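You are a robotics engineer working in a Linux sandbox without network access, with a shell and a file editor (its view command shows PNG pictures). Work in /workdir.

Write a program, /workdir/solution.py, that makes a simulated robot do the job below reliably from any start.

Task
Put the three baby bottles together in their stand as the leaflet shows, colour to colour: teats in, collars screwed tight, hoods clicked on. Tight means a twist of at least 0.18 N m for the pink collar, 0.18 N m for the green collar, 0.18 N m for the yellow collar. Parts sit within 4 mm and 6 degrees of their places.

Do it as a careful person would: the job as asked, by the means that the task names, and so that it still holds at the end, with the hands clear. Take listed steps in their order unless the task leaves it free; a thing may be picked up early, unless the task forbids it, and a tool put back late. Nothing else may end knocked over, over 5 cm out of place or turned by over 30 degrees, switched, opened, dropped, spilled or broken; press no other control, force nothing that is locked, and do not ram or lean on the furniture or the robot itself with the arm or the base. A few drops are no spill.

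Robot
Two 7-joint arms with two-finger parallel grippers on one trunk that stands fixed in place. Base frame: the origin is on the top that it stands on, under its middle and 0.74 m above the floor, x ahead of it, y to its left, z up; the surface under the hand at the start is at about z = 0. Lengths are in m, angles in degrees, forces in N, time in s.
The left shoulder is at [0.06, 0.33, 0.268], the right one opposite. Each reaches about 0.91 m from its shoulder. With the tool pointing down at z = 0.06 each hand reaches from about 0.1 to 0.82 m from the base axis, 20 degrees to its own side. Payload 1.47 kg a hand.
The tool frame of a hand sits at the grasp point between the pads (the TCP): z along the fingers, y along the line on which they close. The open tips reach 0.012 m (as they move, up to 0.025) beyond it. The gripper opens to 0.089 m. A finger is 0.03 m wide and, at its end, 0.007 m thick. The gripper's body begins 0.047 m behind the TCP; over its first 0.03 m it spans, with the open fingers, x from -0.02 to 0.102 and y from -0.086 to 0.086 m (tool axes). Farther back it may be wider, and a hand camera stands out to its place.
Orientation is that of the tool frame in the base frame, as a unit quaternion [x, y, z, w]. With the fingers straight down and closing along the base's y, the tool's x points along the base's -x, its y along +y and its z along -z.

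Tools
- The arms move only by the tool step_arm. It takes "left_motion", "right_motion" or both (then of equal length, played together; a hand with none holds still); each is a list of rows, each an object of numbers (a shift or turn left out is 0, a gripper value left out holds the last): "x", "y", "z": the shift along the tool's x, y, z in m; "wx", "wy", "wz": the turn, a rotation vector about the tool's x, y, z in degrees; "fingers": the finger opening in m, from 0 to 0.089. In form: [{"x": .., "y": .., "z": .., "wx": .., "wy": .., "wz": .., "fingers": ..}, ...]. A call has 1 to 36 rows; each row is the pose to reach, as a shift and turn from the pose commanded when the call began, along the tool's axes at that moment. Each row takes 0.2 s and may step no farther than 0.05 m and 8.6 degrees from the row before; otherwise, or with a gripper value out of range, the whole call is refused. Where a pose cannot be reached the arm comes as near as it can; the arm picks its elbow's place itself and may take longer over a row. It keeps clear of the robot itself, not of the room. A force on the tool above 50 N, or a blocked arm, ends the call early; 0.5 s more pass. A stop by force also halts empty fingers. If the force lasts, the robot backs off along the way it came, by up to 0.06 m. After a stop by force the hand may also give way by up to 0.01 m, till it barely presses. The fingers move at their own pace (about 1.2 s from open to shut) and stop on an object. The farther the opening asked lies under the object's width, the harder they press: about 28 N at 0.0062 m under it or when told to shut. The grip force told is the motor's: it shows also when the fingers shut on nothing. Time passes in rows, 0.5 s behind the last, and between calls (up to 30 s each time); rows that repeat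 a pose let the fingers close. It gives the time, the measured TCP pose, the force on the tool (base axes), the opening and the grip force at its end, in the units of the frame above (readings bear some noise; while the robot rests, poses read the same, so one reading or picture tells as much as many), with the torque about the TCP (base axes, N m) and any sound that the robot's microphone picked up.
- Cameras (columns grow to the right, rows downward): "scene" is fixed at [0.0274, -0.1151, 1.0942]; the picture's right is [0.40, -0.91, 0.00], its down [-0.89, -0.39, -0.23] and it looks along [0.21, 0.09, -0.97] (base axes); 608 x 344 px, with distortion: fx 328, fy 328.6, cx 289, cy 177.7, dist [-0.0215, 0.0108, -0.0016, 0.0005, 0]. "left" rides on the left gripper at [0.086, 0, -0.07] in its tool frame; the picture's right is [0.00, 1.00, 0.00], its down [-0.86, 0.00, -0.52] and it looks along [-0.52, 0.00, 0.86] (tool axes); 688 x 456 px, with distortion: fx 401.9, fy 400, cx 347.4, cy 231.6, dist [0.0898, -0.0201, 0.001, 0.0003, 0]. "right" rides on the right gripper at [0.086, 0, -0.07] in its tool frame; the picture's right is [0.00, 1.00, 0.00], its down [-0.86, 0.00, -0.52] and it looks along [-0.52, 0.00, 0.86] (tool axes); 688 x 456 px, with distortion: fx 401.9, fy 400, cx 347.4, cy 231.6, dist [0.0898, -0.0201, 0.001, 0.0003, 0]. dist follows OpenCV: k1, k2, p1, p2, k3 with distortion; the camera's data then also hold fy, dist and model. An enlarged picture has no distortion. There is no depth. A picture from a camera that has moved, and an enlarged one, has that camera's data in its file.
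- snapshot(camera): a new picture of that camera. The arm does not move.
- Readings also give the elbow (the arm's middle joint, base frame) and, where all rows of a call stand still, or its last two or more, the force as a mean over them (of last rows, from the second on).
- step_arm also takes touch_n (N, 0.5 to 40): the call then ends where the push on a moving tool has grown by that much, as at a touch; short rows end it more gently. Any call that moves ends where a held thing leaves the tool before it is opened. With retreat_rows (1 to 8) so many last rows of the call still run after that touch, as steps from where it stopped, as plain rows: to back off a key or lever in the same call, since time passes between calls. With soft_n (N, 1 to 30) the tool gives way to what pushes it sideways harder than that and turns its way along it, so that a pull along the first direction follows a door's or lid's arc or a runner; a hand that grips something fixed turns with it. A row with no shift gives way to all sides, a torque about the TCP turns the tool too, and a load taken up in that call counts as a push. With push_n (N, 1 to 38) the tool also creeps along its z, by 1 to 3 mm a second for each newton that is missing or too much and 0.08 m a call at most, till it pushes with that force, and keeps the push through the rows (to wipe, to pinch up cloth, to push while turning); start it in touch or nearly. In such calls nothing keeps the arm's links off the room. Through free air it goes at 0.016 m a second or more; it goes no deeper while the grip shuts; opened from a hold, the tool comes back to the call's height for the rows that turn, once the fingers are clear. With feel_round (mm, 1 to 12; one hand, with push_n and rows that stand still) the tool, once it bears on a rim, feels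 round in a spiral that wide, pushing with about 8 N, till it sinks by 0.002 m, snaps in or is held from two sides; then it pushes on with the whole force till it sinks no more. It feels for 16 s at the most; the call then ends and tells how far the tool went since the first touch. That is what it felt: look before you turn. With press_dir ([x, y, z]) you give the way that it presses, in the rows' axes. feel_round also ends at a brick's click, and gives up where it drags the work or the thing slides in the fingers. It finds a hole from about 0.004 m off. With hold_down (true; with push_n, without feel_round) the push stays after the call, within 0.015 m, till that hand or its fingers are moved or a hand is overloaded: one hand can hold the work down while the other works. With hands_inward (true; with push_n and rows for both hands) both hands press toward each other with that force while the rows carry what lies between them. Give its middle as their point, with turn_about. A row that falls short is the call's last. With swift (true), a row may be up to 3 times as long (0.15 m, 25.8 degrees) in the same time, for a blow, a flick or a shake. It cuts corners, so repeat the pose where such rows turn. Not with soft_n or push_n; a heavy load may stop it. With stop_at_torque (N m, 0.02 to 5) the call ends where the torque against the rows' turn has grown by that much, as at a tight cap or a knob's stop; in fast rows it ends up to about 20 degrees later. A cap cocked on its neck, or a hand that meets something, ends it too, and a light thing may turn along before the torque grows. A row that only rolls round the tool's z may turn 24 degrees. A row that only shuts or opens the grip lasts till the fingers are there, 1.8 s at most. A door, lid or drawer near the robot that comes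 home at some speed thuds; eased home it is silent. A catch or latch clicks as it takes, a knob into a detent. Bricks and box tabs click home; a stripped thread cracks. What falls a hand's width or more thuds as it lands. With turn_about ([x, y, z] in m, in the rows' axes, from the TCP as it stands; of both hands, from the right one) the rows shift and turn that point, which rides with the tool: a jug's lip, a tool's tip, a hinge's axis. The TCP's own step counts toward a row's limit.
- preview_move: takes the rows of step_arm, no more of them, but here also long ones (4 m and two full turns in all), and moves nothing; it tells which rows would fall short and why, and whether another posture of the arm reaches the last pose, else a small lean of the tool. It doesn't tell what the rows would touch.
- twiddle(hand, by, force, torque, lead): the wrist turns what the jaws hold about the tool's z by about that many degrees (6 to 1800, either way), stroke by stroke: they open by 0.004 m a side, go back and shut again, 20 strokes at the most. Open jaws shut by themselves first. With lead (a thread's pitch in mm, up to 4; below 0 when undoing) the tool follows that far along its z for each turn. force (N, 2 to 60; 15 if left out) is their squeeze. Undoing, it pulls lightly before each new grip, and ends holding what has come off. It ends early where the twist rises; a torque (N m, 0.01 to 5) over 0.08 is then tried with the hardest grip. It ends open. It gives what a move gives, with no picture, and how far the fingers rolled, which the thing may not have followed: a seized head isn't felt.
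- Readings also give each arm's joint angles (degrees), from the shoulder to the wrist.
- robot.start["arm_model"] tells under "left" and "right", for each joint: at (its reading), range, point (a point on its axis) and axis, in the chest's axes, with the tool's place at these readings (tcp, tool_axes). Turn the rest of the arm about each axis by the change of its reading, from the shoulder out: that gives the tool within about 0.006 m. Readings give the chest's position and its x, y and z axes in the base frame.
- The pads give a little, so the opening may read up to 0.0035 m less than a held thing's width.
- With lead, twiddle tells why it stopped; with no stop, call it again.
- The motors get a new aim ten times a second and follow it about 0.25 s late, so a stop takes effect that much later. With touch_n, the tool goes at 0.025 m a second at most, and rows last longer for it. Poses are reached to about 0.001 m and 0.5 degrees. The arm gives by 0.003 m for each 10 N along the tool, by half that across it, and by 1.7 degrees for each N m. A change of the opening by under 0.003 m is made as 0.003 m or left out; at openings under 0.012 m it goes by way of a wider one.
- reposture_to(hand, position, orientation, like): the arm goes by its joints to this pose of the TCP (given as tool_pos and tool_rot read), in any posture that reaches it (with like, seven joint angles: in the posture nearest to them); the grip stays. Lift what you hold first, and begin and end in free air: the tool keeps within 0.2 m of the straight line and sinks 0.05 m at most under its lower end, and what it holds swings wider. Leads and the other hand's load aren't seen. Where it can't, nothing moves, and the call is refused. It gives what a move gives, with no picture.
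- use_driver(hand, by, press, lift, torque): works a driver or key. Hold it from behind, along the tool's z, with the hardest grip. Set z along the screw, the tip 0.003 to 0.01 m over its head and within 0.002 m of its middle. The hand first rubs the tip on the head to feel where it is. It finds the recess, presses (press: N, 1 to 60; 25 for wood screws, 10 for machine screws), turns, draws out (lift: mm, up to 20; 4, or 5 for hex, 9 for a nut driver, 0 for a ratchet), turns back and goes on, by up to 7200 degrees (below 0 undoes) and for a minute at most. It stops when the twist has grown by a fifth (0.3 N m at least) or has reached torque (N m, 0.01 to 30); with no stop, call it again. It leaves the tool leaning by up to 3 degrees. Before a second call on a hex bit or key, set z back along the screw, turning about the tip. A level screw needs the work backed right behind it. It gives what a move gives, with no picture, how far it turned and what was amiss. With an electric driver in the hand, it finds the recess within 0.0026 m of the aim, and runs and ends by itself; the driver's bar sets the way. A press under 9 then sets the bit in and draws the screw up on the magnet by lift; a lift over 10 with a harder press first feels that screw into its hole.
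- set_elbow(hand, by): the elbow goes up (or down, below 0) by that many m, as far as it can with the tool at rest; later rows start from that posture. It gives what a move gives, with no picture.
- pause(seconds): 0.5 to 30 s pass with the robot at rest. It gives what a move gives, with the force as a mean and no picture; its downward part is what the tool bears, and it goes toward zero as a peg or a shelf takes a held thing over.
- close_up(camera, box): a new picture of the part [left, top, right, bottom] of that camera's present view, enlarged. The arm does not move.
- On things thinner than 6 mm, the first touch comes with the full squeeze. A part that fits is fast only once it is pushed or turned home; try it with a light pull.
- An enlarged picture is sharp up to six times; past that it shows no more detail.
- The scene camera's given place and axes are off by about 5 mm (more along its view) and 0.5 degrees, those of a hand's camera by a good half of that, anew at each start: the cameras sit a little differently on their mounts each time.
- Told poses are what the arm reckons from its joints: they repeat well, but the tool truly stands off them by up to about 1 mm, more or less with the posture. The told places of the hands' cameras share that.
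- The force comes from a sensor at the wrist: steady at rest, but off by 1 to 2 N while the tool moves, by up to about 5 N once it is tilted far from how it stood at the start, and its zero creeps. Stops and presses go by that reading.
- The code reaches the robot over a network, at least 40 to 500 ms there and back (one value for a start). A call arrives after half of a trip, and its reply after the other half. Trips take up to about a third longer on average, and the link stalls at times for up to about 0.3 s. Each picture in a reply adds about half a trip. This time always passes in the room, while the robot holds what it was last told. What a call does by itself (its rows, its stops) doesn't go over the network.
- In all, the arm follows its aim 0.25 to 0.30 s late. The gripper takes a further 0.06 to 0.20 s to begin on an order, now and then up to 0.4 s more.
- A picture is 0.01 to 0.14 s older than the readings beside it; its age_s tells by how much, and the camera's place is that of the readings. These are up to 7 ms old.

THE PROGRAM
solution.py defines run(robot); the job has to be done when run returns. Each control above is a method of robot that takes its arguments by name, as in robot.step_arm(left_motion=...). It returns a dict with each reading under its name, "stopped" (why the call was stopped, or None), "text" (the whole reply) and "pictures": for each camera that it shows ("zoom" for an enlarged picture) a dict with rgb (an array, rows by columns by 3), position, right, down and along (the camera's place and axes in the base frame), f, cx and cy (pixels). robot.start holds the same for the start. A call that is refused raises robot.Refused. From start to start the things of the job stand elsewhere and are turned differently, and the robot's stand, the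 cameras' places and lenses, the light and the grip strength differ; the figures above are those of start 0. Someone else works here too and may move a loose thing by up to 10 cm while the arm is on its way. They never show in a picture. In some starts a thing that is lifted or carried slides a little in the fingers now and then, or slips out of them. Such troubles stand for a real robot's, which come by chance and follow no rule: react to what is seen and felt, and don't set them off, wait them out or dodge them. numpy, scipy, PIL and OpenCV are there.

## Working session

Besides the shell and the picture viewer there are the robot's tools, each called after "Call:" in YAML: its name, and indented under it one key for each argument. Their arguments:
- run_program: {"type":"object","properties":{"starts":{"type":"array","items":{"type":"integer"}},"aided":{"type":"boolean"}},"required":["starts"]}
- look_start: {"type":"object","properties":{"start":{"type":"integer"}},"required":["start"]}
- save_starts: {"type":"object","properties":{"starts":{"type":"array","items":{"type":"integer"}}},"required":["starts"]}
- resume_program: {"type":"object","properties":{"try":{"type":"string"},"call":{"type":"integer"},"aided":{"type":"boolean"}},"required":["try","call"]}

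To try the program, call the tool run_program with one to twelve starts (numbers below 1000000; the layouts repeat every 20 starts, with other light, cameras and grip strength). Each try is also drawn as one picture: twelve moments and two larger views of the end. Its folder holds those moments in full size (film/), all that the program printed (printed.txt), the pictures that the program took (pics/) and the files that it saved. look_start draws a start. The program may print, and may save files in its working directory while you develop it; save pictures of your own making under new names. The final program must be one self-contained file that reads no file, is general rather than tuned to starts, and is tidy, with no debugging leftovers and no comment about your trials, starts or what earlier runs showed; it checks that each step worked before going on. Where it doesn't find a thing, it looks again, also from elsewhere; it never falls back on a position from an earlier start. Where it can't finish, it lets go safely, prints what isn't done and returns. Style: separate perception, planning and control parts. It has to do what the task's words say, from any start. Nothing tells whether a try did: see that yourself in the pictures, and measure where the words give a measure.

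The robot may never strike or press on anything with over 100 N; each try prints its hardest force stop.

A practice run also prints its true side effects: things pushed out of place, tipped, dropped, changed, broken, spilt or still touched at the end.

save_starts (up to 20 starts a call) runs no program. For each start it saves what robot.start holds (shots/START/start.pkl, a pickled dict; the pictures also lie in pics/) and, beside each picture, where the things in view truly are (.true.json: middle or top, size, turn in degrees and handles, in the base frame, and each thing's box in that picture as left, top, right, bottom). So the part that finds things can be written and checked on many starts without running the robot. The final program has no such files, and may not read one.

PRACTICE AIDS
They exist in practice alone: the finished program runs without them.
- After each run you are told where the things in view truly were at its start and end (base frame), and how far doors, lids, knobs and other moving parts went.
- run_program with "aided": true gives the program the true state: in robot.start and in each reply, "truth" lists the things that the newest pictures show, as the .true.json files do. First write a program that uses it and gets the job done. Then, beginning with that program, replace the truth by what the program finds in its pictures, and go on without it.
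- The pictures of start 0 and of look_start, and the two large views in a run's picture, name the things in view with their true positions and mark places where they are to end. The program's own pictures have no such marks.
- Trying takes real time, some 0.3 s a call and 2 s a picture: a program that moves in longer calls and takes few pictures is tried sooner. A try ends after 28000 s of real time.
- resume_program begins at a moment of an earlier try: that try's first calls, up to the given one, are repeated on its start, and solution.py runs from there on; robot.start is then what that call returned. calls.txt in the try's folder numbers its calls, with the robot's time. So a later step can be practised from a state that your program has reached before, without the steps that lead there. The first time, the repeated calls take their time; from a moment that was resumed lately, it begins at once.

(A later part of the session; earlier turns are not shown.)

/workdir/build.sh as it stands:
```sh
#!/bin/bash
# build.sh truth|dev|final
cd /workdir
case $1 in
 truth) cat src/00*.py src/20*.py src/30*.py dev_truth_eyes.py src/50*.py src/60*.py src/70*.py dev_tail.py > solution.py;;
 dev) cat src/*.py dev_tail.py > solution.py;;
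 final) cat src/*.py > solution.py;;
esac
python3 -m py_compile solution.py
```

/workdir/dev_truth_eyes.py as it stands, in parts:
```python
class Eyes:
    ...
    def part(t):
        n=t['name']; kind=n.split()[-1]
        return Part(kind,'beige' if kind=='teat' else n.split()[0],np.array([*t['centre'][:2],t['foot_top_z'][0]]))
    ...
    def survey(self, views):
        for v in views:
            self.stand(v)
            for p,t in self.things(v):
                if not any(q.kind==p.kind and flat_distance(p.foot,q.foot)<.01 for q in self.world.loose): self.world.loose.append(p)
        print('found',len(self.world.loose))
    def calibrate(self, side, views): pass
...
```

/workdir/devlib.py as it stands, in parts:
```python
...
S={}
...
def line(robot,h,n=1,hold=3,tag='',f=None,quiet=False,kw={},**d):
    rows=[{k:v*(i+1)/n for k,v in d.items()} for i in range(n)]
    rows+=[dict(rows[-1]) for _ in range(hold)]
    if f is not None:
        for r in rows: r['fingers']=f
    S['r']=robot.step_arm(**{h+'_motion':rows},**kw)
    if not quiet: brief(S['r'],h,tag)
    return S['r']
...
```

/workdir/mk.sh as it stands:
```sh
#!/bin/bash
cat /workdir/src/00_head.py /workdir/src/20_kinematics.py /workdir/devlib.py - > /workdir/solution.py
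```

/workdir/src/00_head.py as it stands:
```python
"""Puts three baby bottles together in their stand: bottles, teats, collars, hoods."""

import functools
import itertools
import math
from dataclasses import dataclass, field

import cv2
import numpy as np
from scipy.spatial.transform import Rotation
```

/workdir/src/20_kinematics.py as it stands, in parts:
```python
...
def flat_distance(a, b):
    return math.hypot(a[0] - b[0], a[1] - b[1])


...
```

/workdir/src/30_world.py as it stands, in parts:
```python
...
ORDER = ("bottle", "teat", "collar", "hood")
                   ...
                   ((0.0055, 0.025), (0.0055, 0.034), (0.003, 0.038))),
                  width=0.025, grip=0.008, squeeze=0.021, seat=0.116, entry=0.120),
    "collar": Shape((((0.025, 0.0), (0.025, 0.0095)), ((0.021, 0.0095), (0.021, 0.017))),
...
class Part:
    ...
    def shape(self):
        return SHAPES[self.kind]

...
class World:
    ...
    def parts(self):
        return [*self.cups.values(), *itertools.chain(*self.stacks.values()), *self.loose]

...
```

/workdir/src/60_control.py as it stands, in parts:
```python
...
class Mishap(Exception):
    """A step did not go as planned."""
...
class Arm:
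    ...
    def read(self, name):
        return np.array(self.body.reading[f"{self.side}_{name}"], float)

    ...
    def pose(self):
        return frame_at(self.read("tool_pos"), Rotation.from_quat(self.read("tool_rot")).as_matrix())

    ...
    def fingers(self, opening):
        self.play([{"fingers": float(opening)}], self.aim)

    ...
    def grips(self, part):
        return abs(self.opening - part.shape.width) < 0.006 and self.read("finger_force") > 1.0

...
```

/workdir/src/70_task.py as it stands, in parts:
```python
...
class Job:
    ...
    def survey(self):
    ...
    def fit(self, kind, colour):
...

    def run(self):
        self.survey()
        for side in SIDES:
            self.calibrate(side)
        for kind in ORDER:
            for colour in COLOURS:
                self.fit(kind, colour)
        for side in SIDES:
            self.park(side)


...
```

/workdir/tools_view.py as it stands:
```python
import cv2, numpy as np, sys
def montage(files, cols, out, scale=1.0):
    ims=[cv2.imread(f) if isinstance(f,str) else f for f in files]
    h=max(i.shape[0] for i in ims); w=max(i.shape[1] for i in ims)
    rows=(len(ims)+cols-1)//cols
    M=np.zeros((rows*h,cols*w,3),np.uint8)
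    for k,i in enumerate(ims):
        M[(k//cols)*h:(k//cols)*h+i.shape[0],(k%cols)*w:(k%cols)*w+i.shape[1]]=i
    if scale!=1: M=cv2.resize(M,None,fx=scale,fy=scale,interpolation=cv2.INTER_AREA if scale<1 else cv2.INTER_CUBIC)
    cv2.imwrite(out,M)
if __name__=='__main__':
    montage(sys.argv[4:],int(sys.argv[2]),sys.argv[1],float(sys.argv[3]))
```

```bash
cd /workdir; cut -c1-190 runs/022_start0/trace.txt | sed -n '33,62p;88,140p'
```

```text
33 calibrate/travel/reposture r [0.4279, -0.3074, 0.3051] y-119 F [-0.2, 0.5, 0.4] T 0.0 o 0.0888 0.0  dq 0   
34 calibrate/travel/reposture r [0.3818, -0.0411, 0.2101] y-23 F [0.3, 0.0, 0.3] T 0.0 o 0.0888 0.1  dq 4   
35 calibrate/view/picture snapshot
36 calibrate/travel/reposture r [0.3821, -0.0416, 0.2099] y-138 F [0.2, 0.5, 0.3] T 0.0 o 0.0888 0.1  dq 3   
37 calibrate/view/picture snapshot
38 calibrate/travel/reposture r [0.3821, -0.0419, 0.2092] y107 F [0.3, -0.1, 0.3] T -0.01 o 0.0888 0.0  dq 4   
39 calibrate/view/picture snapshot
40 fit/pick/fingers r [0.3821, -0.0419, 0.2092] y107 F [0.23, 0.0, 0.22] T -0.01 o 0.066 0.0    
41 fit/pick/travel/reposture r [0.2347, 0.2061, 0.169] y-110 F [-0.2, 0.1, -0.1] T -0.01 o 0.066 0.1  dq 2   
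42 fit/pick/view/picture snapshot
43 fit/pick/settle_at/move r [0.2347, 0.2057, 0.1425] y-110 F [0.2, 0.2, 0.4] T 0.0 o 0.066 0.2    
44 fit/pick/shift/move r [0.2346, 0.206, 0.0797] y-110 F [0.3, -0.1, 0.7] T 0.0 o 0.066 0.1    
45 fit/pick/fingers r [0.2349, 0.2059, 0.0798] y-110 F [0.3, -0.16, 1.02] T 0.0 o 0.0492 26.1    
46 fit/pick/shift/move r [0.2349, 0.2056, 0.1696] y-110 F [0.4, 0.1, -0.5] T -0.01 o 0.0492 25.9    
47 fit/place/travel/reposture r [0.383, 0.0494, 0.1779] y-130 F [0.1, 0.5, 0.3] T 0.0 o 0.0492 25.9  dq 1   
48 fit/place/view/picture snapshot
49 fit/place/settle_at/move r [0.3836, 0.0479, 0.1276] y-130 F [0.2, 0.0, 0.2] T -0.01 o 0.0492 25.5    
50 fit/place/insert/lower_onto/rest r [0.3835, 0.048, 0.1275] y-130 F [0.0, 0.02, -0.09] T 0.0 o 0.0492 25.5    
51 place/insert/lower_onto/move r [0.3838, 0.0485, 0.0879] y-130 F [-0.3, 0.2, 0.6] T 0.0 o 0.0492 26.4  stopped in row 15 (right hand): the force on the tool changed by as much as was asked
52 insert/lower_onto/shift/move r [0.3839, 0.0487, 0.0879] y-130 F [-0.26, -0.22, 2.21] T 0.0 o 0.0492 25.7    
53 fit/place/let_go/fingers r [0.3836, 0.048, 0.0867] y-130 F [0.21, -0.02, 0.69] T -0.01 o 0.0665 0.1    
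54 place/let_go/shift/move r [0.383, 0.0475, 0.1773] y-130 F [-0.2, 0.3, -0.5] T 0.0 o 0.0665 0.0    
55 fit/place/view/picture snapshot
56 fit/pick/park/travel/reposture r [0.4683, -0.2614, 0.2968] y-170 F [0.1, -0.3, 0.0] T -0.01 o 0.0665 0.0  dq 1   
57 fit/pick/park/travel/reposture r [0.3197, -0.4801, 0.3802] y150 F [0.5, -0.1, 0.1] T -0.01 o 0.0665 0.1  dq 1   
58 fit/pick/fingers l [0.3198, 0.4807, 0.3799] y-150 F [0.13, 0.17, -0.28] T 0.0 o 0.066 0.0    
59 fit/pick/travel/reposture l [0.3794, 0.3118, 0.1699] y180 F [0.3, 0.3, 0.3] T 0.0 o 0.066 0.0  dq 0   
60 fit/pick/view/picture snapshot
61 fit/pick/settle_at/move l [0.3792, 0.3111, 0.1426] y-180 F [0.1, 0.3, -0.1] T 0.01 o 0.066 0.1    
62 fit/pick/shift/move l [0.3793, 0.311, 0.0792] y-180 F [0.2, 0.3, -0.1] T 0.0 o 0.066 0.1    
88 fit/place/settle_at/move r [0.3804, -0.1315, 0.1276] y-130 F [0.4, 0.5, -0.3] T 0.0 o 0.0499 25.5    
89 fit/place/insert/lower_onto/rest r [0.3805, -0.1314, 0.1279] y-130 F [0.25, 0.57, -0.28] T 0.0 o 0.0499 24.7    
90 place/insert/lower_onto/move r [0.3805, -0.1316, 0.088] y-130 F [0.2, -0.1, 0.9] T 0.0 o 0.0499 25.1  stopped in row 15 (right hand): the force on the tool changed by as much as was asked
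91 insert/lower_onto/shift/move r [0.3809, -0.1314, 0.088] y-130 F [0.01, 0.03, 2.49] T 0.0 o 0.0499 24.8    
92 fit/place/let_go/fingers r [0.3807, -0.131, 0.0867] y-130 F [0.11, 0.29, 0.96] T 0.0 o 0.066 0.0    
93 place/let_go/shift/move r [0.3804, -0.131, 0.1771] y-130 F [0.9, 0.3, -0.3] T -0.01 o 0.066 0.1    
94 fit/place/view/picture snapshot
95 fit/pick/park/travel/reposture r [0.3195, -0.4804, 0.3805] y150 F [0.3, 0.1, -0.2] T -0.01 o 0.066 0.0  dq 1   
96 fit/pick/fingers l [0.3201, 0.4801, 0.3802] y-150 F [0.3, 0.28, -0.03] T 0.01 o 0.0475 0.1    
97 fit/pick/travel/reposture l [0.3318, 0.1488, 0.1224] y160 F [0.3, 0.1, -0.2] T 0.01 o 0.0475 0.0  dq 1   
98 fit/pick/view/picture snapshot
99 fit/pick/settle_at/move l [0.3325, 0.1489, 0.0711] y160 F [0.3, 0.2, -0.2] T 0.01 o 0.0475 0.1    
100 pick/settle_at/shift/move l [0.3315, 0.1486, 0.071] y160 F [0.1, 0.1, -0.1] T 0.0 o 0.0475 0.1    
101 fit/pick/shift/move l [0.3315, 0.1491, 0.0327] y160 F [0.4, 0.3, 0.3] T 0.01 o 0.0475 0.1    
102 fit/pick/fingers l [0.3313, 0.1492, 0.0325] y160 F [0.3, 0.26, 0.13] T 0.01 o 0.0221 5.1    
103 fit/pick/shift/move l [0.3306, 0.1493, 0.1231] y160 F [0.2, 0.3, -0.4] T 0.01 o 0.0221 5.1    
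104 fit/place/travel/reposture l [0.383, 0.0493, 0.2385] y140 F [0.2, 0.4, -0.4] T 0.0 o 0.0221 5.1  dq 3   
105 fit/place/view/picture snapshot
106 fit/place/settle_at/move l [0.3828, 0.0498, 0.1603] y140 F [0.3, 0.2, 0.1] T 0.01 o 0.0221 4.8    
107 place/settle_at/shift/move l [0.3816, 0.0494, 0.1603] y140 F [0.3, 0.3, 0.0] T 0.01 o 0.0221 5.0    
108 fit/place/insert/lower_onto/rest l [0.3817, 0.0494, 0.1603] y140 F [0.29, 0.23, -0.02] T 0.0 o 0.0221 5.6    
109 place/insert/lower_onto/move l [0.3828, 0.0488, 0.1485] y140 F [0.1, 0.4, 1.6] T 0.0 o 0.0221 5.8  stopped in row 6 (left hand): the force on the tool changed by as much as was asked; th
110 insert/lower_onto/shift/move l [0.3823, 0.049, 0.1485] y140 F [0.76, 0.24, 2.47] T 0.0 o 0.0221 6.0    
111 fit/place/let_go/fingers l [0.3822, 0.049, 0.1474] y140 F [0.41, 0.26, 0.85] T 0.01 o 0.0475 0.0    
112 place/let_go/shift/move l [0.382, 0.049, 0.238] y140 F [0.4, 0.1, 0.0] T 0.01 o 0.0475 0.2    
113 fit/place/view/picture snapshot
114 fit/pick/fingers l [0.3822, 0.0491, 0.2376] y140 F [0.36, 0.18, -0.19] T 0.01 o 0.0475 0.0    
115 fit/pick/travel/reposture l [0.4425, 0.1931, 0.1736] y160 F [0.3, 0.2, -0.3] T 0.01 o 0.0475 0.0  dq 1   
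116 fit/pick/travel/reposture l [0.4422, 0.1929, 0.1229] y160 F [0.6, -0.1, 0.0] T 0.01 o 0.0475 0.0  dq 1   
117 fit/pick/view/picture snapshot
118 fit/pick/settle_at/move l [0.4415, 0.194, 0.0709] y160 F [0.3, 0.0, -0.1] T 0.01 o 0.0475 0.0    
119 pick/settle_at/shift/move l [0.4425, 0.1945, 0.0709] y160 F [0.3, 0.0, -0.1] T 0.01 o 0.0475 0.1    
120 fit/pick/shift/move l [0.4427, 0.194, 0.033] y160 F [0.5, 0.2, 0.0] T 0.02 o 0.0475 0.1    
121 fit/pick/fingers l [0.4427, 0.194, 0.033] y160 F [0.27, 0.18, 0.06] T 0.02 o 0.0223 4.9    
122 fit/pick/shift/move l [0.4418, 0.1944, 0.1223] y160 F [0.5, 0.0, -0.3] T 0.01 o 0.0223 4.3    
123 fit/place/travel/reposture l [0.4425, 0.1943, 0.173] y160 F [0.2, 0.2, -0.4] T 0.01 o 0.0223 4.8  dq 0   
124 fit/place/travel/reposture l [0.3822, -0.043, 0.2389] y130 F [0.4, 0.2, -0.2] T 0.01 o 0.0223 4.7  dq 2   
125 fit/place/view/picture snapshot
126 fit/place/settle_at/move l [0.3818, -0.0426, 0.1608] y130 F [0.1, 0.1, -0.2] T 0.01 o 0.0223 4.5    
127 place/settle_at/shift/move l [0.3826, -0.0421, 0.1609] y130 F [0.3, 0.3, 0.0] T 0.01 o 0.0223 4.6    
128 fit/place/insert/lower_onto/rest l [0.3825, -0.0421, 0.1609] y130 F [0.26, 0.16, -0.07] T 0.01 o 0.0223 4.2    
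129 place/insert/lower_onto/move l [0.3829, -0.0429, 0.149] y130 F [0.3, 0.3, 0.6] T 0.0 o 0.0223 4.1  stopped in row 6 (left hand): the force on the tool changed by as much as was asked; th
130 insert/lower_onto/shift/move l [0.3828, -0.0427, 0.149] y130 F [0.35, 0.02, 2.1] T 0.01 o 0.0223 4.3    
131 fit/place/let_go/fingers l [0.3826, -0.0426, 0.1482] y130 F [0.3, 0.26, 0.59] T 0.01 o 0.048 0.0    
132 place/let_go/shift/move l [0.3827, -0.0419, 0.2385] y130 F [0.1, 0.1, -0.5] T 0.0 o 0.048 0.0    
133 fit/place/view/picture snapshot
134 fit/pick/fingers l [0.3825, -0.0424, 0.2385] y130 F [0.33, 0.23, -0.15] T 0.01 o 0.048 0.1    
135 fit/pick/travel/reposture l [0.5314, 0.36, 0.1222] y180 F [0.3, -0.1, -0.3] T 0.01 o 0.048 0.1  dq 1   
136 fit/pick/view/picture snapshot
137 fit/pick/settle_at/move l [0.5311, 0.3612, 0.0706] y180 F [0.5, 0.2, -0.1] T 0.01 o 0.048 0.1    
138 fit/pick/shift/move l [0.5314, 0.3611, 0.0334] y180 F [0.6, 0.1, 0.1] T 0.01 o 0.048 0.1    
139 fit/pick/fingers l [0.5314, 0.3611, 0.0335] y180 F [0.39, 0.12, 0.08] T 0.01 o 0.0211 8.4    
140 fit/pick/shift/move l [0.5303, 0.3613, 0.1238] y180 F [0.0, -0.1, -0.3] T 0.02 o 0.0221 0.8  stopped in row 3 (left hand): the held thing left the tool; the commanded pose is now the mea
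```

```bash
cd /workdir; ls runs/022_start0/pics | tr '\n' ' '; python3 - <<'E'
import cv2,glob
from tools_view import montage
fs=sorted(glob.glob('runs/022_start0/pics/*_left.png'))
ims=[cv2.imread(f) for f in fs[-7:]]
montage([cv2.resize(i[y:y+200,247:447],None,fx=2,fy=2,interpolation=cv2.INTER_CUBIC) for i,y in zip(ims,(100,220,100,100,220,100,100))],4,'tmp/m.png')
E
```

```text
000_left.json 000_left.png 000_right.json 000_right.png 000_scene.json 000_scene.png 010_left.json 010_left.png 013_left.json 013_left.png 015_left.json 015_left.png 018_left.json 018_left.png 021_right.json 021_right.png 024_right.json 024_right.png 026_right.json 026_right.png 029_right.json 029_right.png 033_left.json 033_left.png 035_left.json 035_left.png 038_left.json 038_left.png 044_right.json 044_right.png 047_right.json 047_right.png 049_right.json 049_right.png 053_right.json 053_right.png 061_right.json 061_right.png 069_right.json 069_right.png 075_left.json 075_left.png 085_left.json 085_left.png 095_left.json 095_left.png 101_right.json 101_right.png 109_right.json 109_right.png 118_right.json 118_right.png 123_left.json 123_left.png 131_left.json 131_left.png 140_left.json 140_left.png 144_left.json 144_left.png 153_left.json 153_left.png 162_left.json 162_left.png 166_left.json 166_left.png 
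```

View /workdir/tmp/m.png

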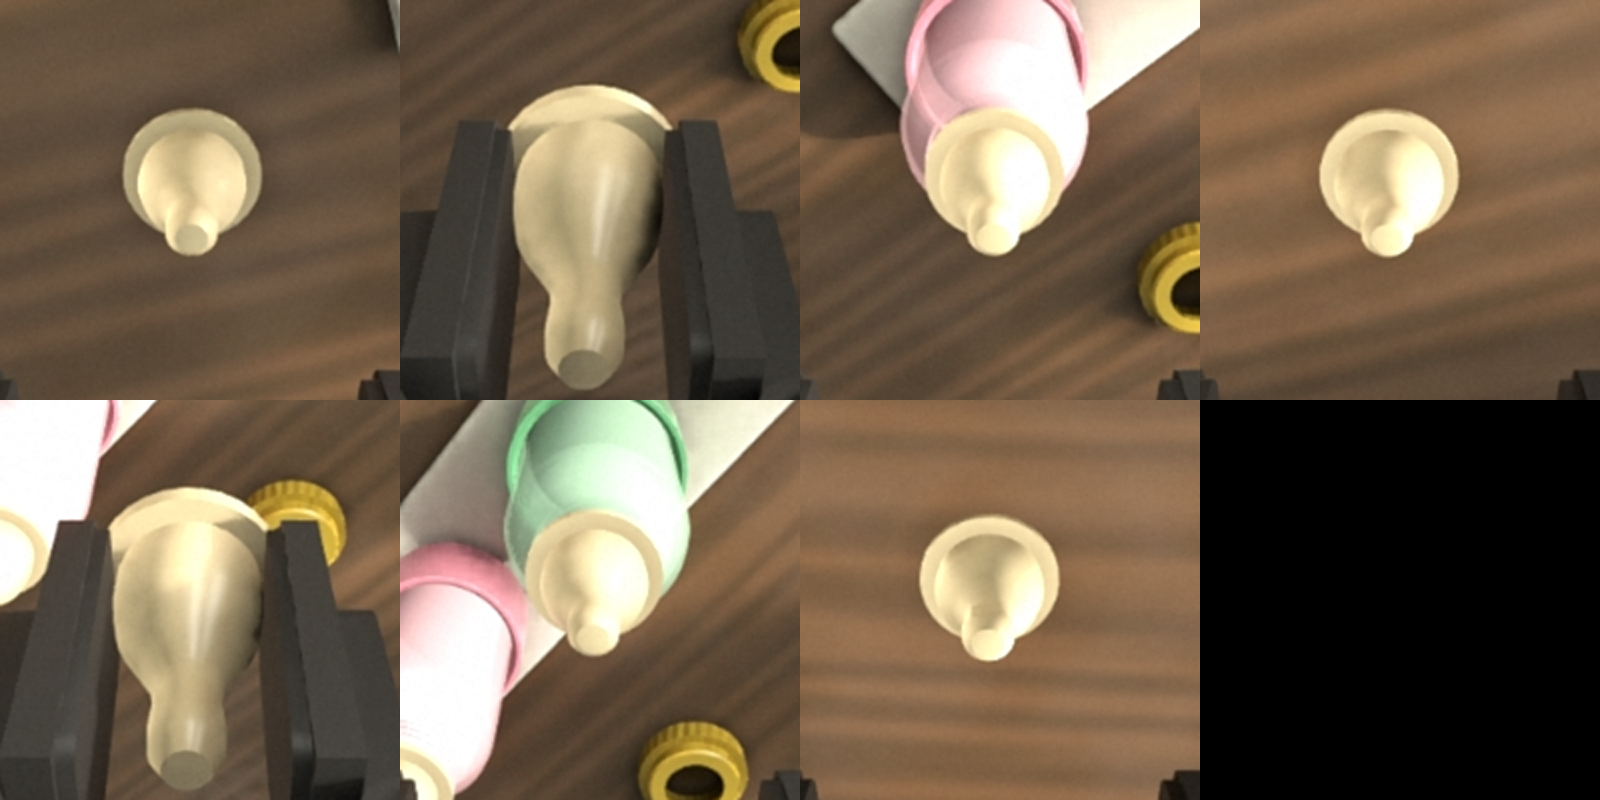

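```bash
cd /workdir; ./mk.sh <<'E'
def run(robot):
    h='left'
    S['r']=robot.snapshot(camera=h); S['r']=robot.pause(seconds=.5)
    def teat(r): return min((t for t in r['truth'] if t['name']=='teat'),key=lambda t:abs(t['centre'][1]-.36))
    for f,z in ((.021,.033),(.021,.033),(.021,.033),(.019,.033),(.019,.033),(.017,.033),(.017,.033),(0,.033),(0,.033),(.028,.027),(0,.027)):
        c=teat(S['r'])['centre']
        p,R=pose(S['r'],h)
        line(robot,h,quiet=True,f=.048,hold=0)
        d=R.inv().apply(np.array([c[0],c[1],z])-p); line(robot,h,quiet=True,n=4,hold=1,x=d[0],y=d[1],z=d[2])
        a=line(robot,h,quiet=True,f=f,hold=0)
        r=line(robot,h,quiet=True,z=-.09,n=3,hold=0)
        t=teat(r)
        print(f,a['left_tool_pos'][2],a['left_opening'],a['left_finger_force'],'->',r['left_opening'],r['left_finger_force'],t['centre'],t['tilt'],round(r['left_tool_pos'][2]-t['foot_top_z'][0],4),(r['stopped'] or '')[:60])
        line(robot,h,quiet=True,z=.088,n=4,hold=0)
        line(robot,h,quiet=True,f=.048,hold=0)
E
```

```text
(no output)
```

Call:
resume_program:
  try: "022_start0"
  call: 138
  aided: true

```text
start 0: the program ran to its end; ended at 333 s after 68 calls; force stops 0; side effects: none; picture: runs/023_start0/film.png
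truly, at the start (base frame, m): bottle stand middle [0.382, -0.042, 0.02], turned -91.0 degrees; pink baby bottle middle [0.235, 0.206, 0.056], turned -88.0 degrees; teat middle [0.531, 0.361, 0.019], turned 77.0 degrees; green baby bottle middle [0.379, 0.311, 0.056], turned -175.0 degrees; teat middle [0.442, 0.194, 0.019], turned -152.0 degrees; yellow baby bottle middle [0.556, 0.029, 0.056], turned 120.0 degrees; teat middle [0.332, 0.149, 0.019], turned 33.0 degrees; pink collar middle [0.285, -0.427, 0.009], turned -132.0 degrees; pink hood middle [0.53, -0.126, 0.023], turned 146.0 degrees; green collar middle [0.201, -0.281, 0.009], turned -172.0 degrees; green hood middle [0.216, -0.186, 0.023], turned -163.0 degrees; yellow collar middle [0.248, 0.047, 0.009], turned 124.0 degrees; yellow hood middle [0.318, -0.275, 0.023], turned 10.0 degrees; leaflet middle [0.711, -0.004, 0.133], turned -89.0 degrees
truly, at the end (base frame, m): bottle stand middle [0.382, -0.042, 0.02], turned -91.0 degrees; pink baby bottle middle [0.383, 0.049, 0.064], turned -108.0 degrees; teat middle [0.53, 0.361, 0.019], turned 79.0 degrees; green baby bottle middle [0.382, -0.042, 0.064], turned 135.0 degrees; teat middle [0.382, -0.042, 0.135], turned 178.0 degrees; yellow baby bottle middle [0.381, -0.131, 0.064], turned 130.0 degrees; teat middle [0.383, 0.048, 0.135], turned 14.0 degrees; pink collar middle [0.285, -0.427, 0.009], turned -132.0 degrees; pink hood middle [0.53, -0.126, 0.023], turned 146.0 degrees; green collar middle [0.201, -0.281, 0.009], turned -172.0 degrees; green hood middle [0.216, -0.186, 0.023], turned -163.0 degrees; yellow collar middle [0.248, 0.047, 0.009], turned 124.0 degrees; yellow hood middle [0.318, -0.275, 0.023], turned 10.0 degrees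; bud vase middle [0.76, 0.49, 0.075], turned -90.0 degrees; leaflet middle [0.711, -0.004, 0.133], turned -89.0 degrees
0.021 0.0334 0.0221 5.1 -> 0.0221 4.9 [0.53, 0.361, 0.108] 0 0.0338 
0.021 0.0331 0.0223 4.5 -> 0.0223 4.0 [0.529, 0.361, 0.109] 0 0.0328 
0.021 0.0324 0.0221 2.5 -> 0.0223 3.8 [0.529, 0.361, 0.109] 0 0.0325 
0.019 0.0334 0.0208 7.8 -> 0.0208 7.2 [0.529, 0.361, 0.109] 0 0.0328 
0.019 0.0333 0.0204 8.0 -> 0.0211 6.4 [0.529, 0.361, 0.109] 0 0.0333 
0.017 0.0336 0.0199 11.1 -> 0.0199 10.6 [0.529, 0.361, 0.11] 1 0.0326 
0.017 0.0334 0.0199 11.1 -> 0.0199 11.0 [0.529, 0.361, 0.109] 0 0.0328 
0 0.0336 0.0175 27.7 -> 0.0175 27.2 [0.529, 0.361, 0.108] 0 0.0337 
0 0.0327 0.0175 28.2 -> 0.0175 28.3 [0.529, 0.361, 0.11] 0 0.0332 
0.028 0.027 0.0293 4.1 -> 0.0293 3.0 [0.53, 0.361, 0.109] 0 0.0269 
0 0.0273 0.0232 27.5 -> 0.0232 28.1 [0.529, 0.361, 0.109] 1 0.0276
```

```bash
cd /workdir; python3 - <<'E'
import re
p='src/30_world.py'; s=open(p).read()
s=s.replace("width=0.025, grip=0.008, squeeze=0.021","width=0.022, grip=0.008, squeeze=0.017"); open(p,'w').write(s)
p='src/60_control.py'; s=open(p).read()
s=s.replace('''abs(self.opening - part.shape.width) < 0.006 and self.read("finger_force") > 1.0''','''abs(self.opening - part.shape.width) < 0.006 and self.read("finger_force") > 3.0'''); open(p,'w').write(s)
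p='src/70_task.py'; s=open(p).read()
s=s.replace('''                self.fit(kind, colour)
''','''                for attempt in range(4):
                    try:
                        self.fit(kind, colour)
                        break
                    except Mishap as mishap:
                        print(f"Trouble: {mishap}.")
                        if attempt == 3 or len(self.world.stacks[colour]) > ORDER.index(kind):
                            raise
                        self.recover()
''')
s=s.replace('''    def run(self):''','''    def recover(self):
        for arm in self.arms.values():
            if arm.held:
                raise Mishap("still holding")
            arm.fingers(0.089)
        self.world.loose.clear()
        self.survey()

    def run(self):''')
open(p,'w').write(s)
p='dev_truth_eyes.py'; s=open(p).read()
s=s.replace("                if not any(q.kind==p.kind and flat_distance(p.foot,q.foot)<.01 for q in self.world.loose): self.world.loose.append(p)",
"""                if not any(q.kind==p.kind and flat_distance(p.foot,q.foot)<.01 for q in self.world.parts()):
                    self.world.loose.append(p)
                    if t['tilt']>5 or p.foot[2]>.002: print('ODD',t); bad=True""").replace("        for v in views:\n","        bad=False\n        for v in views:\n").replace("        print('found',len(self.world.loose))","        if bad: raise Mishap('odd')")
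open(p,'w').write(s)
E
./build.sh truth
```

```text
(no output)
```

Call:
run_program:
  starts: [0,1,2,3]
  aided: true

```text
start 0: the program ran to its end; ended at 891 s after 487 calls; force stops 0; side effects: none; picture: runs/024_start0/film.png
truly, at the start (base frame, m): bottle stand middle [0.382, -0.042, 0.02], turned -91.0 degrees; pink baby bottle middle [0.235, 0.206, 0.056], turned -88.0 degrees; teat middle [0.531, 0.361, 0.019], turned 77.0 degrees; green baby bottle middle [0.379, 0.311, 0.056], turned -175.0 degrees; teat middle [0.442, 0.194, 0.019], turned -152.0 degrees; yellow baby bottle middle [0.556, 0.029, 0.056], turned 120.0 degrees; teat middle [0.332, 0.149, 0.019], turned 33.0 degrees; pink collar middle [0.285, -0.427, 0.009], turned -132.0 degrees; pink hood middle [0.53, -0.126, 0.023], turned 146.0 degrees; green collar middle [0.201, -0.281, 0.009], turned -172.0 degrees; green hood middle [0.216, -0.186, 0.023], turned -163.0 degrees; yellow collar middle [0.248, 0.047, 0.009], turned 124.0 degrees; yellow hood middle [0.318, -0.275, 0.023], turned 10.0 degrees; leaflet middle [0.711, -0.004, 0.133], turned -89.0 degrees
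truly, at the end (base frame, m): bottle stand middle [0.381, -0.042, 0.02], turned -91.0 degrees; pink baby bottle middle [0.382, 0.047, 0.064], turned -109.0 degrees; teat middle [0.38, -0.132, 0.135], turned 26.0 degrees; green baby bottle middle [0.381, -0.042, 0.064], turned 135.0 degrees; teat middle [0.381, -0.042, 0.135], turned 178.0 degrees; yellow baby bottle middle [0.38, -0.132, 0.064], turned 129.0 degrees; teat middle [0.382, 0.047, 0.135], turned 12.0 degrees; pink collar middle [0.382, 0.047, 0.117], turned 82.0 degrees; pink hood middle [0.382, 0.047, 0.141], turned 177.0 degrees; green collar middle [0.381, -0.042, 0.117], turned -85.0 degrees; green hood middle [0.381, -0.042, 0.141], turned -132.0 degrees; yellow collar middle [0.38, -0.132, 0.117], turned -115.0 degrees; yellow hood middle [0.38, -0.132, 0.141], turned 30.0 degrees
The pink collar is tight: 0.53 N m after 579 degrees (574).
The green collar is tight: 0.36 N m after 588 degrees (587).
The yellow collar is tight: 0.68 N m after 578 degrees (575).

start 1: the program ran to its end; ended at 912 s after 554 calls; force stops 0; side effects: none; picture: runs/024_start1/film.png
truly, at the start (base frame, m): bottle stand middle [0.413, -0.158, 0.02], turned -90.0 degrees; pink baby bottle middle [0.523, 0.098, 0.056], turned 92.0 degrees; teat middle [0.476, 0.175, 0.019], turned 46.0 degrees; green baby bottle middle [0.217, -0.17, 0.056], turned -134.0 degrees; teat middle [0.18, 0.019, 0.019], turned 102.0 degrees; yellow baby bottle middle [0.39, 0.185, 0.056], turned -127.0 degrees; teat middle [0.427, 0.317, 0.019], turned 98.0 degrees; pink collar middle [0.508, -0.394, 0.009], turned 131.0 degrees; pink hood middle [0.309, -0.135, 0.023], turned 120.0 degrees; green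 collar middle [0.261, -0.413, 0.009], turned 42.0 degrees; green hood middle [0.521, -0.217, 0.023], turned 4.0 degrees; yellow collar middle [0.492, -0.608, 0.009], turned 142.0 degrees; yellow hood middle [0.403, -0.353, 0.023], turned -104.0 degrees; leaflet middle [0.688, -0.206, 0.133], turned -82.0 degrees
truly, at the end (base frame, m): bottle stand middle [0.413, -0.159, 0.02], turned -90.0 degrees; pink baby bottle middle [0.413, -0.069, 0.064], turned 90.0 degrees; teat middle [0.413, -0.159, 0.135], turned 14.0 degrees; green baby bottle middle [0.414, -0.159, 0.064], turned -125.0 degrees; teat middle [0.412, -0.068, 0.135], turned 119.0 degrees; yellow baby bottle middle [0.413, -0.249, 0.064], turned -166.0 degrees; teat middle [0.412, -0.248, 0.135], turned 39.0 degrees; pink collar middle [0.413, -0.069, 0.117], turned -46.0 degrees; pink hood middle [0.413, -0.069, 0.141], turned -9.0 degrees; green collar middle [0.414, -0.159, 0.117], turned -121.0 degrees; green hood middle [0.414, -0.159, 0.141], turned 36.0 degrees; yellow collar middle [0.413, -0.249, 0.117], turned -37.0 degrees; yellow hood middle [0.413, -0.249, 0.141], turned -4.0 degrees
Trouble: the fingers did not close on the pink collar.
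The pink collar is tight: 0.52 N m after 581 degrees (578).
The green collar is tight: 0.59 N m after 585 degrees (582).
The yellow collar is tight: 0.50 N m after 572 degrees (568).

start 2: the program ran to its end; ended at 242 s after 145 calls; force stops 0; side effects: none; picture: runs/024_start2/film.png
truly, at the start (base frame, m): bottle stand middle [0.37, 0.158, 0.02], turned -27.0 degrees; teat middle [0.396, 0.304, 0.019], turned 144.0 degrees; green baby bottle middle [0.367, 0.41, 0.056], turned 144.0 degrees; teat middle [0.312, 0.326, 0.019], turned -89.0 degrees; yellow baby bottle middle [0.058, 0.499, 0.056], turned -27.0 degrees; pink collar middle [0.119, 0.037, 0.009], turned -151.0 degrees; pink hood middle [0.303, -0.138, 0.023], turned 138.0 degrees; green collar middle [0.312, -0.31, 0.009], turned 168.0 degrees; green hood middle [0.169, 0.24, 0.023], turned 123.0 degrees; yellow collar middle [0.096, -0.053, 0.009], turned 58.0 degrees; yellow hood middle [0.299, -0.046, 0.023], turned -15.0 degrees; leaflet middle [0.635, 0.161, 0.133], turned -92.0 degrees; bud vase middle [0.66, 0.69, 0.075], turned -90.0 degrees
truly, at the end (base frame, m): bottle stand middle [0.37, 0.158, 0.02], turned -27.0 degrees; pink baby bottle middle [0.29, 0.199, 0.064], turned 131.0 degrees; teat middle [0.396, 0.304, 0.019], turned 144.0 degrees; green baby bottle middle [0.37, 0.158, 0.064], turned 104.0 degrees; teat middle [0.312, 0.326, 0.019], turned -89.0 degrees; yellow baby bottle middle [0.058, 0.499, 0.056], turned -27.0 degrees; teat middle [0.185, 0.349, 0.019], turned 56.0 degrees; pink collar middle [0.119, 0.037, 0.009], turned -151.0 degrees; pink hood middle [0.303, -0.138, 0.023], turned 138.0 degrees; green collar middle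 [0.312, -0.31, 0.009], turned 168.0 degrees; green hood middle [0.169, 0.24, 0.023], turned 123.0 degrees; yellow collar middle [0.096, -0.053, 0.009], turned 58.0 degrees; yellow hood middle [0.299, -0.046, 0.023], turned -15.0 degrees
Trouble: the left arm finds no clear way.
Trouble: the left arm finds no clear way.
Trouble: the left arm finds no clear way.
Trouble: the left arm finds no clear way.
Not done: the left arm finds no clear way.

start 3: the program ran to its end; ended at 135 s after 84 calls; force stops 0; side effects: feed bottle yellow is still touched; picture: runs/024_start3/film.png
truly, at the start (base frame, m): bottle stand middle [0.365, 0.131, 0.02], turned -90.0 degrees; pink baby bottle middle [0.467, 0.199, 0.056], turned -160.0 degrees; teat middle [0.058, 0.227, 0.019], turned 106.0 degrees; green baby bottle middle [0.399, 0.458, 0.056], turned -149.0 degrees; teat middle [0.199, 0.11, 0.019], turned 8.0 degrees; yellow baby bottle middle [0.228, 0.353, 0.056], turned 108.0 degrees; teat middle [0.289, 0.464, 0.019], turned 92.0 degrees; pink collar middle [0.265, 0.245, 0.009], turned -148.0 degrees; pink hood middle [0.114, -0.1, 0.023], turned -153.0 degrees; green collar middle [0.373, -0.165, 0.009], turned -130.0 degrees; green hood middle [0.228, -0.038, 0.023], turned 109.0 degrees; yellow collar middle [0.467, 0.103, 0.009], turned 20.0 degrees; yellow hood middle [0.332, -0.072, 0.023], turned -76.0 degrees; leaflet middle [0.646, 0.077, 0.133], turned -99.0 degrees
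truly, at the end (base frame, m): bottle stand middle [0.365, 0.131, 0.02], turned -90.0 degrees; pink baby bottle middle [0.366, 0.222, 0.064], turned -160.0 degrees; teat middle [0.058, 0.227, 0.019], turned 106.0 degrees; green baby bottle middle [0.365, 0.131, 0.064], turned 141.0 degrees; teat middle [0.199, 0.11, 0.019], turned 8.0 degrees; yellow baby bottle middle [0.516, 0.324, 0.243], turned 59.0 degrees; teat middle [0.289, 0.464, 0.019], turned 92.0 degrees; pink collar middle [0.265, 0.245, 0.009], turned -148.0 degrees; pink hood middle [0.114, -0.1, 0.023], turned -153.0 degrees; green collar middle [0.373, -0.165, 0.009], turned -130.0 degrees; green hood middle [0.228, -0.038, 0.023], turned 109.0 degrees; yellow collar middle [0.467, 0.103, 0.009], turned 20.0 degrees; yellow hood middle [0.332, -0.072, 0.023], turned -76.0 degrees; leaflet middle [0.646, 0.077, 0.133], turned -99.0 degrees
Trouble: reposture_to was refused (it found no way there; nothing moved).
Not done: still holding.
```

```bash
cd /workdir; grep -n -B7 -A3 MOVED runs/024_start1/trace.txt | cut -c1-170 | head -40; echo; tail -5 runs/024_start3/trace.txt | cut -c1-600; echo; grep -n -A22 "screw/run_down" runs/024_start0/trace.txt | tail -32 | cut -c1-150;  grep -c . runs/024_start*/trace.txt; grep -h "press_home" runs/024_start[01]/trace.txt | grep snap | cut -c1-150
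```

```text
148-148 fit/place/view/picture snapshot
149-149 fit/pick/park/travel/reposture l [0.557, 0.2009, 0.379] y164 F [0.1, -0.5, -0.2] T -0.01 o 0.048 0.0  dq 1   
150-150 fit/pick/park/travel/reposture l [0.3212, 0.4794, 0.3803] y-150 F [0.1, -0.3, 0.0] T -0.01 o 0.048 0.2  dq 1   
151-151 fit/pick/fingers r [0.3195, -0.4801, 0.3799] y150 F [0.06, 0.17, -0.19] T 0.0 o 0.0641 0.0    
152-152 fit/pick/travel/reposture r [0.5076, -0.3941, 0.1144] y170 F [-0.3, -0.4, -0.6] T 0.0 o 0.0641 0.1  dq 4   
153-153 fit/pick/view/picture snapshot
154-154 fit/pick/settle_at/move r [0.5072, -0.3939, 0.0472] y170 F [-0.2, 0.3, -0.2] T 0.0 o 0.0641 0.1    
155:   MOVED pink collar [0.508, -0.394, 0.009] [0.528, -0.301, 0.009] 125.0 0
156-155 pick/settle_at/shift/move r [0.5086, -0.3941, 0.0477] y170 F [-0.4, -0.2, -0.3] T 0.0 o 0.0641 0.0    
157-156 fit/pick/shift/move r [0.5091, -0.3941, 0.0246] y170 F [-0.5, -0.1, 0.1] T 0.02 o 0.0641 0.1    
158-157 fit/pick/fingers r [0.5085, -0.3939, 0.0246] y170 F [-0.32, 0.05, -0.04] T 0.0 o 0.0 22.5    
--
284-283 screw/set_aside/pick/fingers r [0.3091, -0.1352, 0.0353] y-40 F [-0.97, 0.12, -0.03] T 0.0 o 0.0487 27.3    
285-284 set_aside/pick/shift/move r [0.3086, -0.1352, 0.1254] y-40 F [-0.8, -0.7, -0.8] T 0.0 o 0.0487 27.1    
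286-285 fit/screw/set_aside/travel/reposture r [0.2499, -0.1077, 0.1255] y-140 F [-0.4, 0.1, -0.2] T 0.0 o 0.0487 27.1  dq 1   
287-286 fit/screw/set_aside/view/picture snapshot
288-287 fit/screw/set_aside/move r [0.2498, -0.1083, 0.0472] y-140 F [-0.9, -0.2, 0.0] T 0.0 o 0.0487 27.2    
289-288 fit/screw/set_aside/lower_onto/rest r [0.2499, -0.1081, 0.0475] y-140 F [-0.8, -0.3, -0.05] T 0.0 o 0.0487 27.3    
290-289 screw/set_aside/lower_onto/move r [0.2499, -0.1083, 0.0354] y-140 F [-0.9, -0.5, 0.4] T 0.0 o 0.0487 27.2  stopped in row 6 (right hand): the force on the tool ch
291:   MOVED pink hood [0.25, -0.108, 0.035] [0.25, -0.108, 0.023] 20.0 0
292-290 set_aside/lower_onto/shift/move r [0.2503, -0.1079, 0.0354] y-140 F [-1.0, -0.68, 2.2] T 0.02 o 0.0487 27.2    
293-291 screw/set_aside/let_go/fingers r [0.2497, -0.1084, 0.0342] y-140 F [-0.7, -0.21, 0.46] T 0.0 o 0.0619 0.1    
294-292 set_aside/let_go/shift/move r [0.2499, -0.1079, 0.1246] y-140 F [-0.8, -0.2, -0.4] T 0.0 o 0.0619 0.0    

81 fit/pick/fingers l [0.2275, 0.3531, 0.08] y-20 F [0.07, -0.12, 0.71] T 0.01 o 0.05 25.1    
82 fit/pick/shift/move l [0.2275, 0.3537, 0.1697] y-20 F [-0.1, -0.1, -0.2] T 0.01 o 0.05 25.5    
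83 fit/place/travel/reposture l [0.4975, 0.325, 0.2584] y-75 F [1.3, 0.8, -0.7] T -0.05 o 0.05 25.2  dq 2   
   MOVED yellow baby bottle [0.227, 0.353, 0.146] [0.516, 0.325, 0.243] 59.0 50
REFUSED reposture_to fit/place/travel/reposture it found no way there; nothing moved {'hand': 'left', 'position': [0.5020859705069387, 0.060719155700963034, 0.28774856004700367], 'like': [41.435246078880525, -14.457088851453058, -10.178022449566775, 138.92869649575462, 53.8575011174279, 16.685495572192004, -3.963076504504839], 'orientation': [0.9092565498543235, 0.09999947301206627, 0.21049996912004115, 0.34488026175004993]}

368-368 run_down/turn/roll/move l [0.3802, -0.132, 0.1317] y-50 F [-0.6, 0.9, 3.0] T 0.04 o 0.0496 27.1    
369:369 screw/run_down/regrip/fingers l [0.3801, -0.1323, 0.1313] y-50 F [0.03, -0.19, 0.6] T 0.01 o 0.06 0.1    
370:370 screw/run_down/regrip/move l [0.3804, -0.132, 0.1327] y10 F [-0.1, -0.2, -0.3] T 0.01 o 0.06 0.2    
371:371 screw/run_down/regrip/fingers l [0.3804, -0.1318, 0.1329] y10 F [0.05, -0.09, 0.04] T 0.04 o 0.0496 26.9    
372:372 screw/run_down/shift/move l [0.3805, -0.1319, 0.1328] y10 F [-1.1, 1.4, 2.5] T 0.03 o 0.0496 26.3    
373-373 run_down/turn/roll/move l [0.3803, -0.1323, 0.1323] y-50 F [-0.3, 0.5, 2.9] T 0.05 o 0.0496 26.6    
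374:374 screw/run_down/regrip/fingers l [0.3804, -0.1323, 0.1313] y-50 F [-0.01, -0.08, 1.23] T 0.02 o 0.0595 0.1    
375:375 screw/run_down/regrip/move l [0.3797, -0.1324, 0.1334] y10 F [0.1, -0.3, -0.1] T 0.01 o 0.0595 0.0    
376:376 screw/run_down/regrip/fingers l [0.3798, -0.1319, 0.1333] y10 F [0.09, -0.05, 0.22] T 0.05 o 0.0496 27.6    
377:377 screw/run_down/shift/move l [0.3799, -0.132, 0.1333] y10 F [-0.4, 0.9, 2.2] T 0.04 o 0.0496 27.4    
378-378 run_down/turn/roll/move l [0.3799, -0.1318, 0.1327] y-25 F [-0.4, -0.3, 1.2] T -0.05 o 0.0496 27.2  stopped in row 7 (left hand): the torque g
379-379 tighten/turn/roll/move l [0.3801, -0.1319, 0.1327] y-26 F [0.3, -1.0, 0.6] T 0.13 o 0.0496 26.8    
380-380 tighten/turn/roll/move l [0.3804, -0.1317, 0.133] y-27 F [-0.1, -0.5, 0.3] T 0.5 o 0.0496 26.6    
381-381 tighten/turn/roll/move l [0.3805, -0.1318, 0.1329] y-27 F [0.7, -0.6, -0.1] T 0.77 o 0.0496 26.8    
382-382 tighten/turn/roll/move l [0.3805, -0.1318, 0.1329] y-28 F [0.6, -0.3, 0.3] T 0.82 o 0.0496 26.3    
383-383 fit/screw/fingers l [0.3794, -0.1323, 0.1327] y-29 F [0.24, -0.35, -0.05] T 0.01 o 0.0595 0.0    
384-384 fit/screw/move l [0.3801, -0.1322, 0.1328] y10 F [0.0, -0.2, -0.1] T 0.02 o 0.0595 0.0    
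385-385 fit/screw/shift/move l [0.3803, -0.1322, 0.2234] y10 F [0.1, -0.3, 0.3] T 0.0 o 0.0595 0.1    
386-386 fit/screw/park/travel/reposture l [0.4903, 0.2338, 0.3303] y110 F [0.2, -0.2, -0.2] T 0.01 o 0.0595 0.1  dq 1   
387-387 fit/screw/park/travel/reposture l [0.3197, 0.4795, 0.3792] y-150 F [0.1, -0.1, 0.2] T 0.01 o 0.0595 0.1  dq 1   
388-388 fit/screw/fingers r [0.3888, -0.1402, 0.0791] y-40 F [0.07, 0.38, -0.63] T 0.07 o 0.0676 0.0    
389-389 fit/screw/shift/move r [0.3886, -0.14, 0.1893] y-40 F [0.2, 0.5, -1.0] T 0.07 o 0.0676 0.1    
390-390 fit/pick/fingers r [0.3888, -0.14, 0.1889] y-40 F [0.17, 0.49, -0.94] T 0.06 o 0.0616 0.1    
391-391 fit/pick/travel/reposture r [0.3895, -0.1403, 0.3698] y-40 F [0.7, 0.5, -1.0] T 0.11 o 0.0616 0.0  dq 1   
392-392 fit/pick/travel/reposture r [0.4392, -0.1395, 0.1873] y-109 F [-0.2, 0.3, -0.7] T -0.01 o 0.0616 0.0  dq 1   
393-393 fit/pick/travel/reposture r [0.5305, -0.1258, 0.1239] y-160 F [0.5, -0.5, -0.8] T -0.02 o 0.0616 0.1  dq 3   
394-394 fit/pick/view/picture snapshot
395-395 fit/pick/settle_at/move r [0.5298, -0.1259, 0.0752] y-160 F [-0.1, 0.4, -0.3] T -0.02 o 0.0616 0.0    
396-396 pick/settle_at/shift/move r [0.5299, -0.1258, 0.0756] y-160 F [-0.1, 0.2, -0.5] T -0.02 o 0.0616 0.0    
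397-397 fit/pick/shift/move r [0.5301, -0.1258, 0.0347] y-160 F [0.3, 0.2, 0.1] T -0.02 o 0.0616 0.0    
398-398 fit/pick/fingers r [0.5303, -0.1258, 0.0352] y-160 F [0.27, -0.02, 0.23] T -0.02 o 0.0492 26.9    
399-399 fit/pick/shift/move r [0.5298, -0.1259, 0.1254] y-160 F [0.0, -0.1, -0.5] T -0.02 o 0.0492 27.1    
runs/024_start0/trace.txt:487
runs/024_start1/trace.txt:556
runs/024_start2/trace.txt:145
runs/024_start3/trace.txt:85
417 place/press_home/shift/move r [0.3827, 0.0476, 0.1499] y-130 F [0.4, -0.35, 18.27] T -0.02 o 0.0492 27.1   snap 
448 place/press_home/shift/move l [0.3832, -0.0432, 0.1527] y140 F [-0.74, -0.6, 13.14] T -0.02 o 0.0484 27.0   snap 
481 place/press_home/shift/move l [0.38, -0.1316, 0.1497] y130 F [0.62, -0.77, 17.32] T 0.0 o 0.0492 27.1   snap 
486 place/press_home/shift/move r [0.4132, -0.0681, 0.1514] y-160 F [-1.34, -1.07, 18.11] T 0.0 o 0.0487 26.9   snap 
520 place/press_home/shift/move r [0.4144, -0.1585, 0.1514] y-140 F [-1.73, -0.21, 16.9] T 0.0 o 0.0487 27.2   snap 
549 place/press_home/shift/move r [0.414, -0.2489, 0.1529] y-140 F [-1.42, -0.37, 17.3] T 0.01 o 0.0487 27.2   snap 
```

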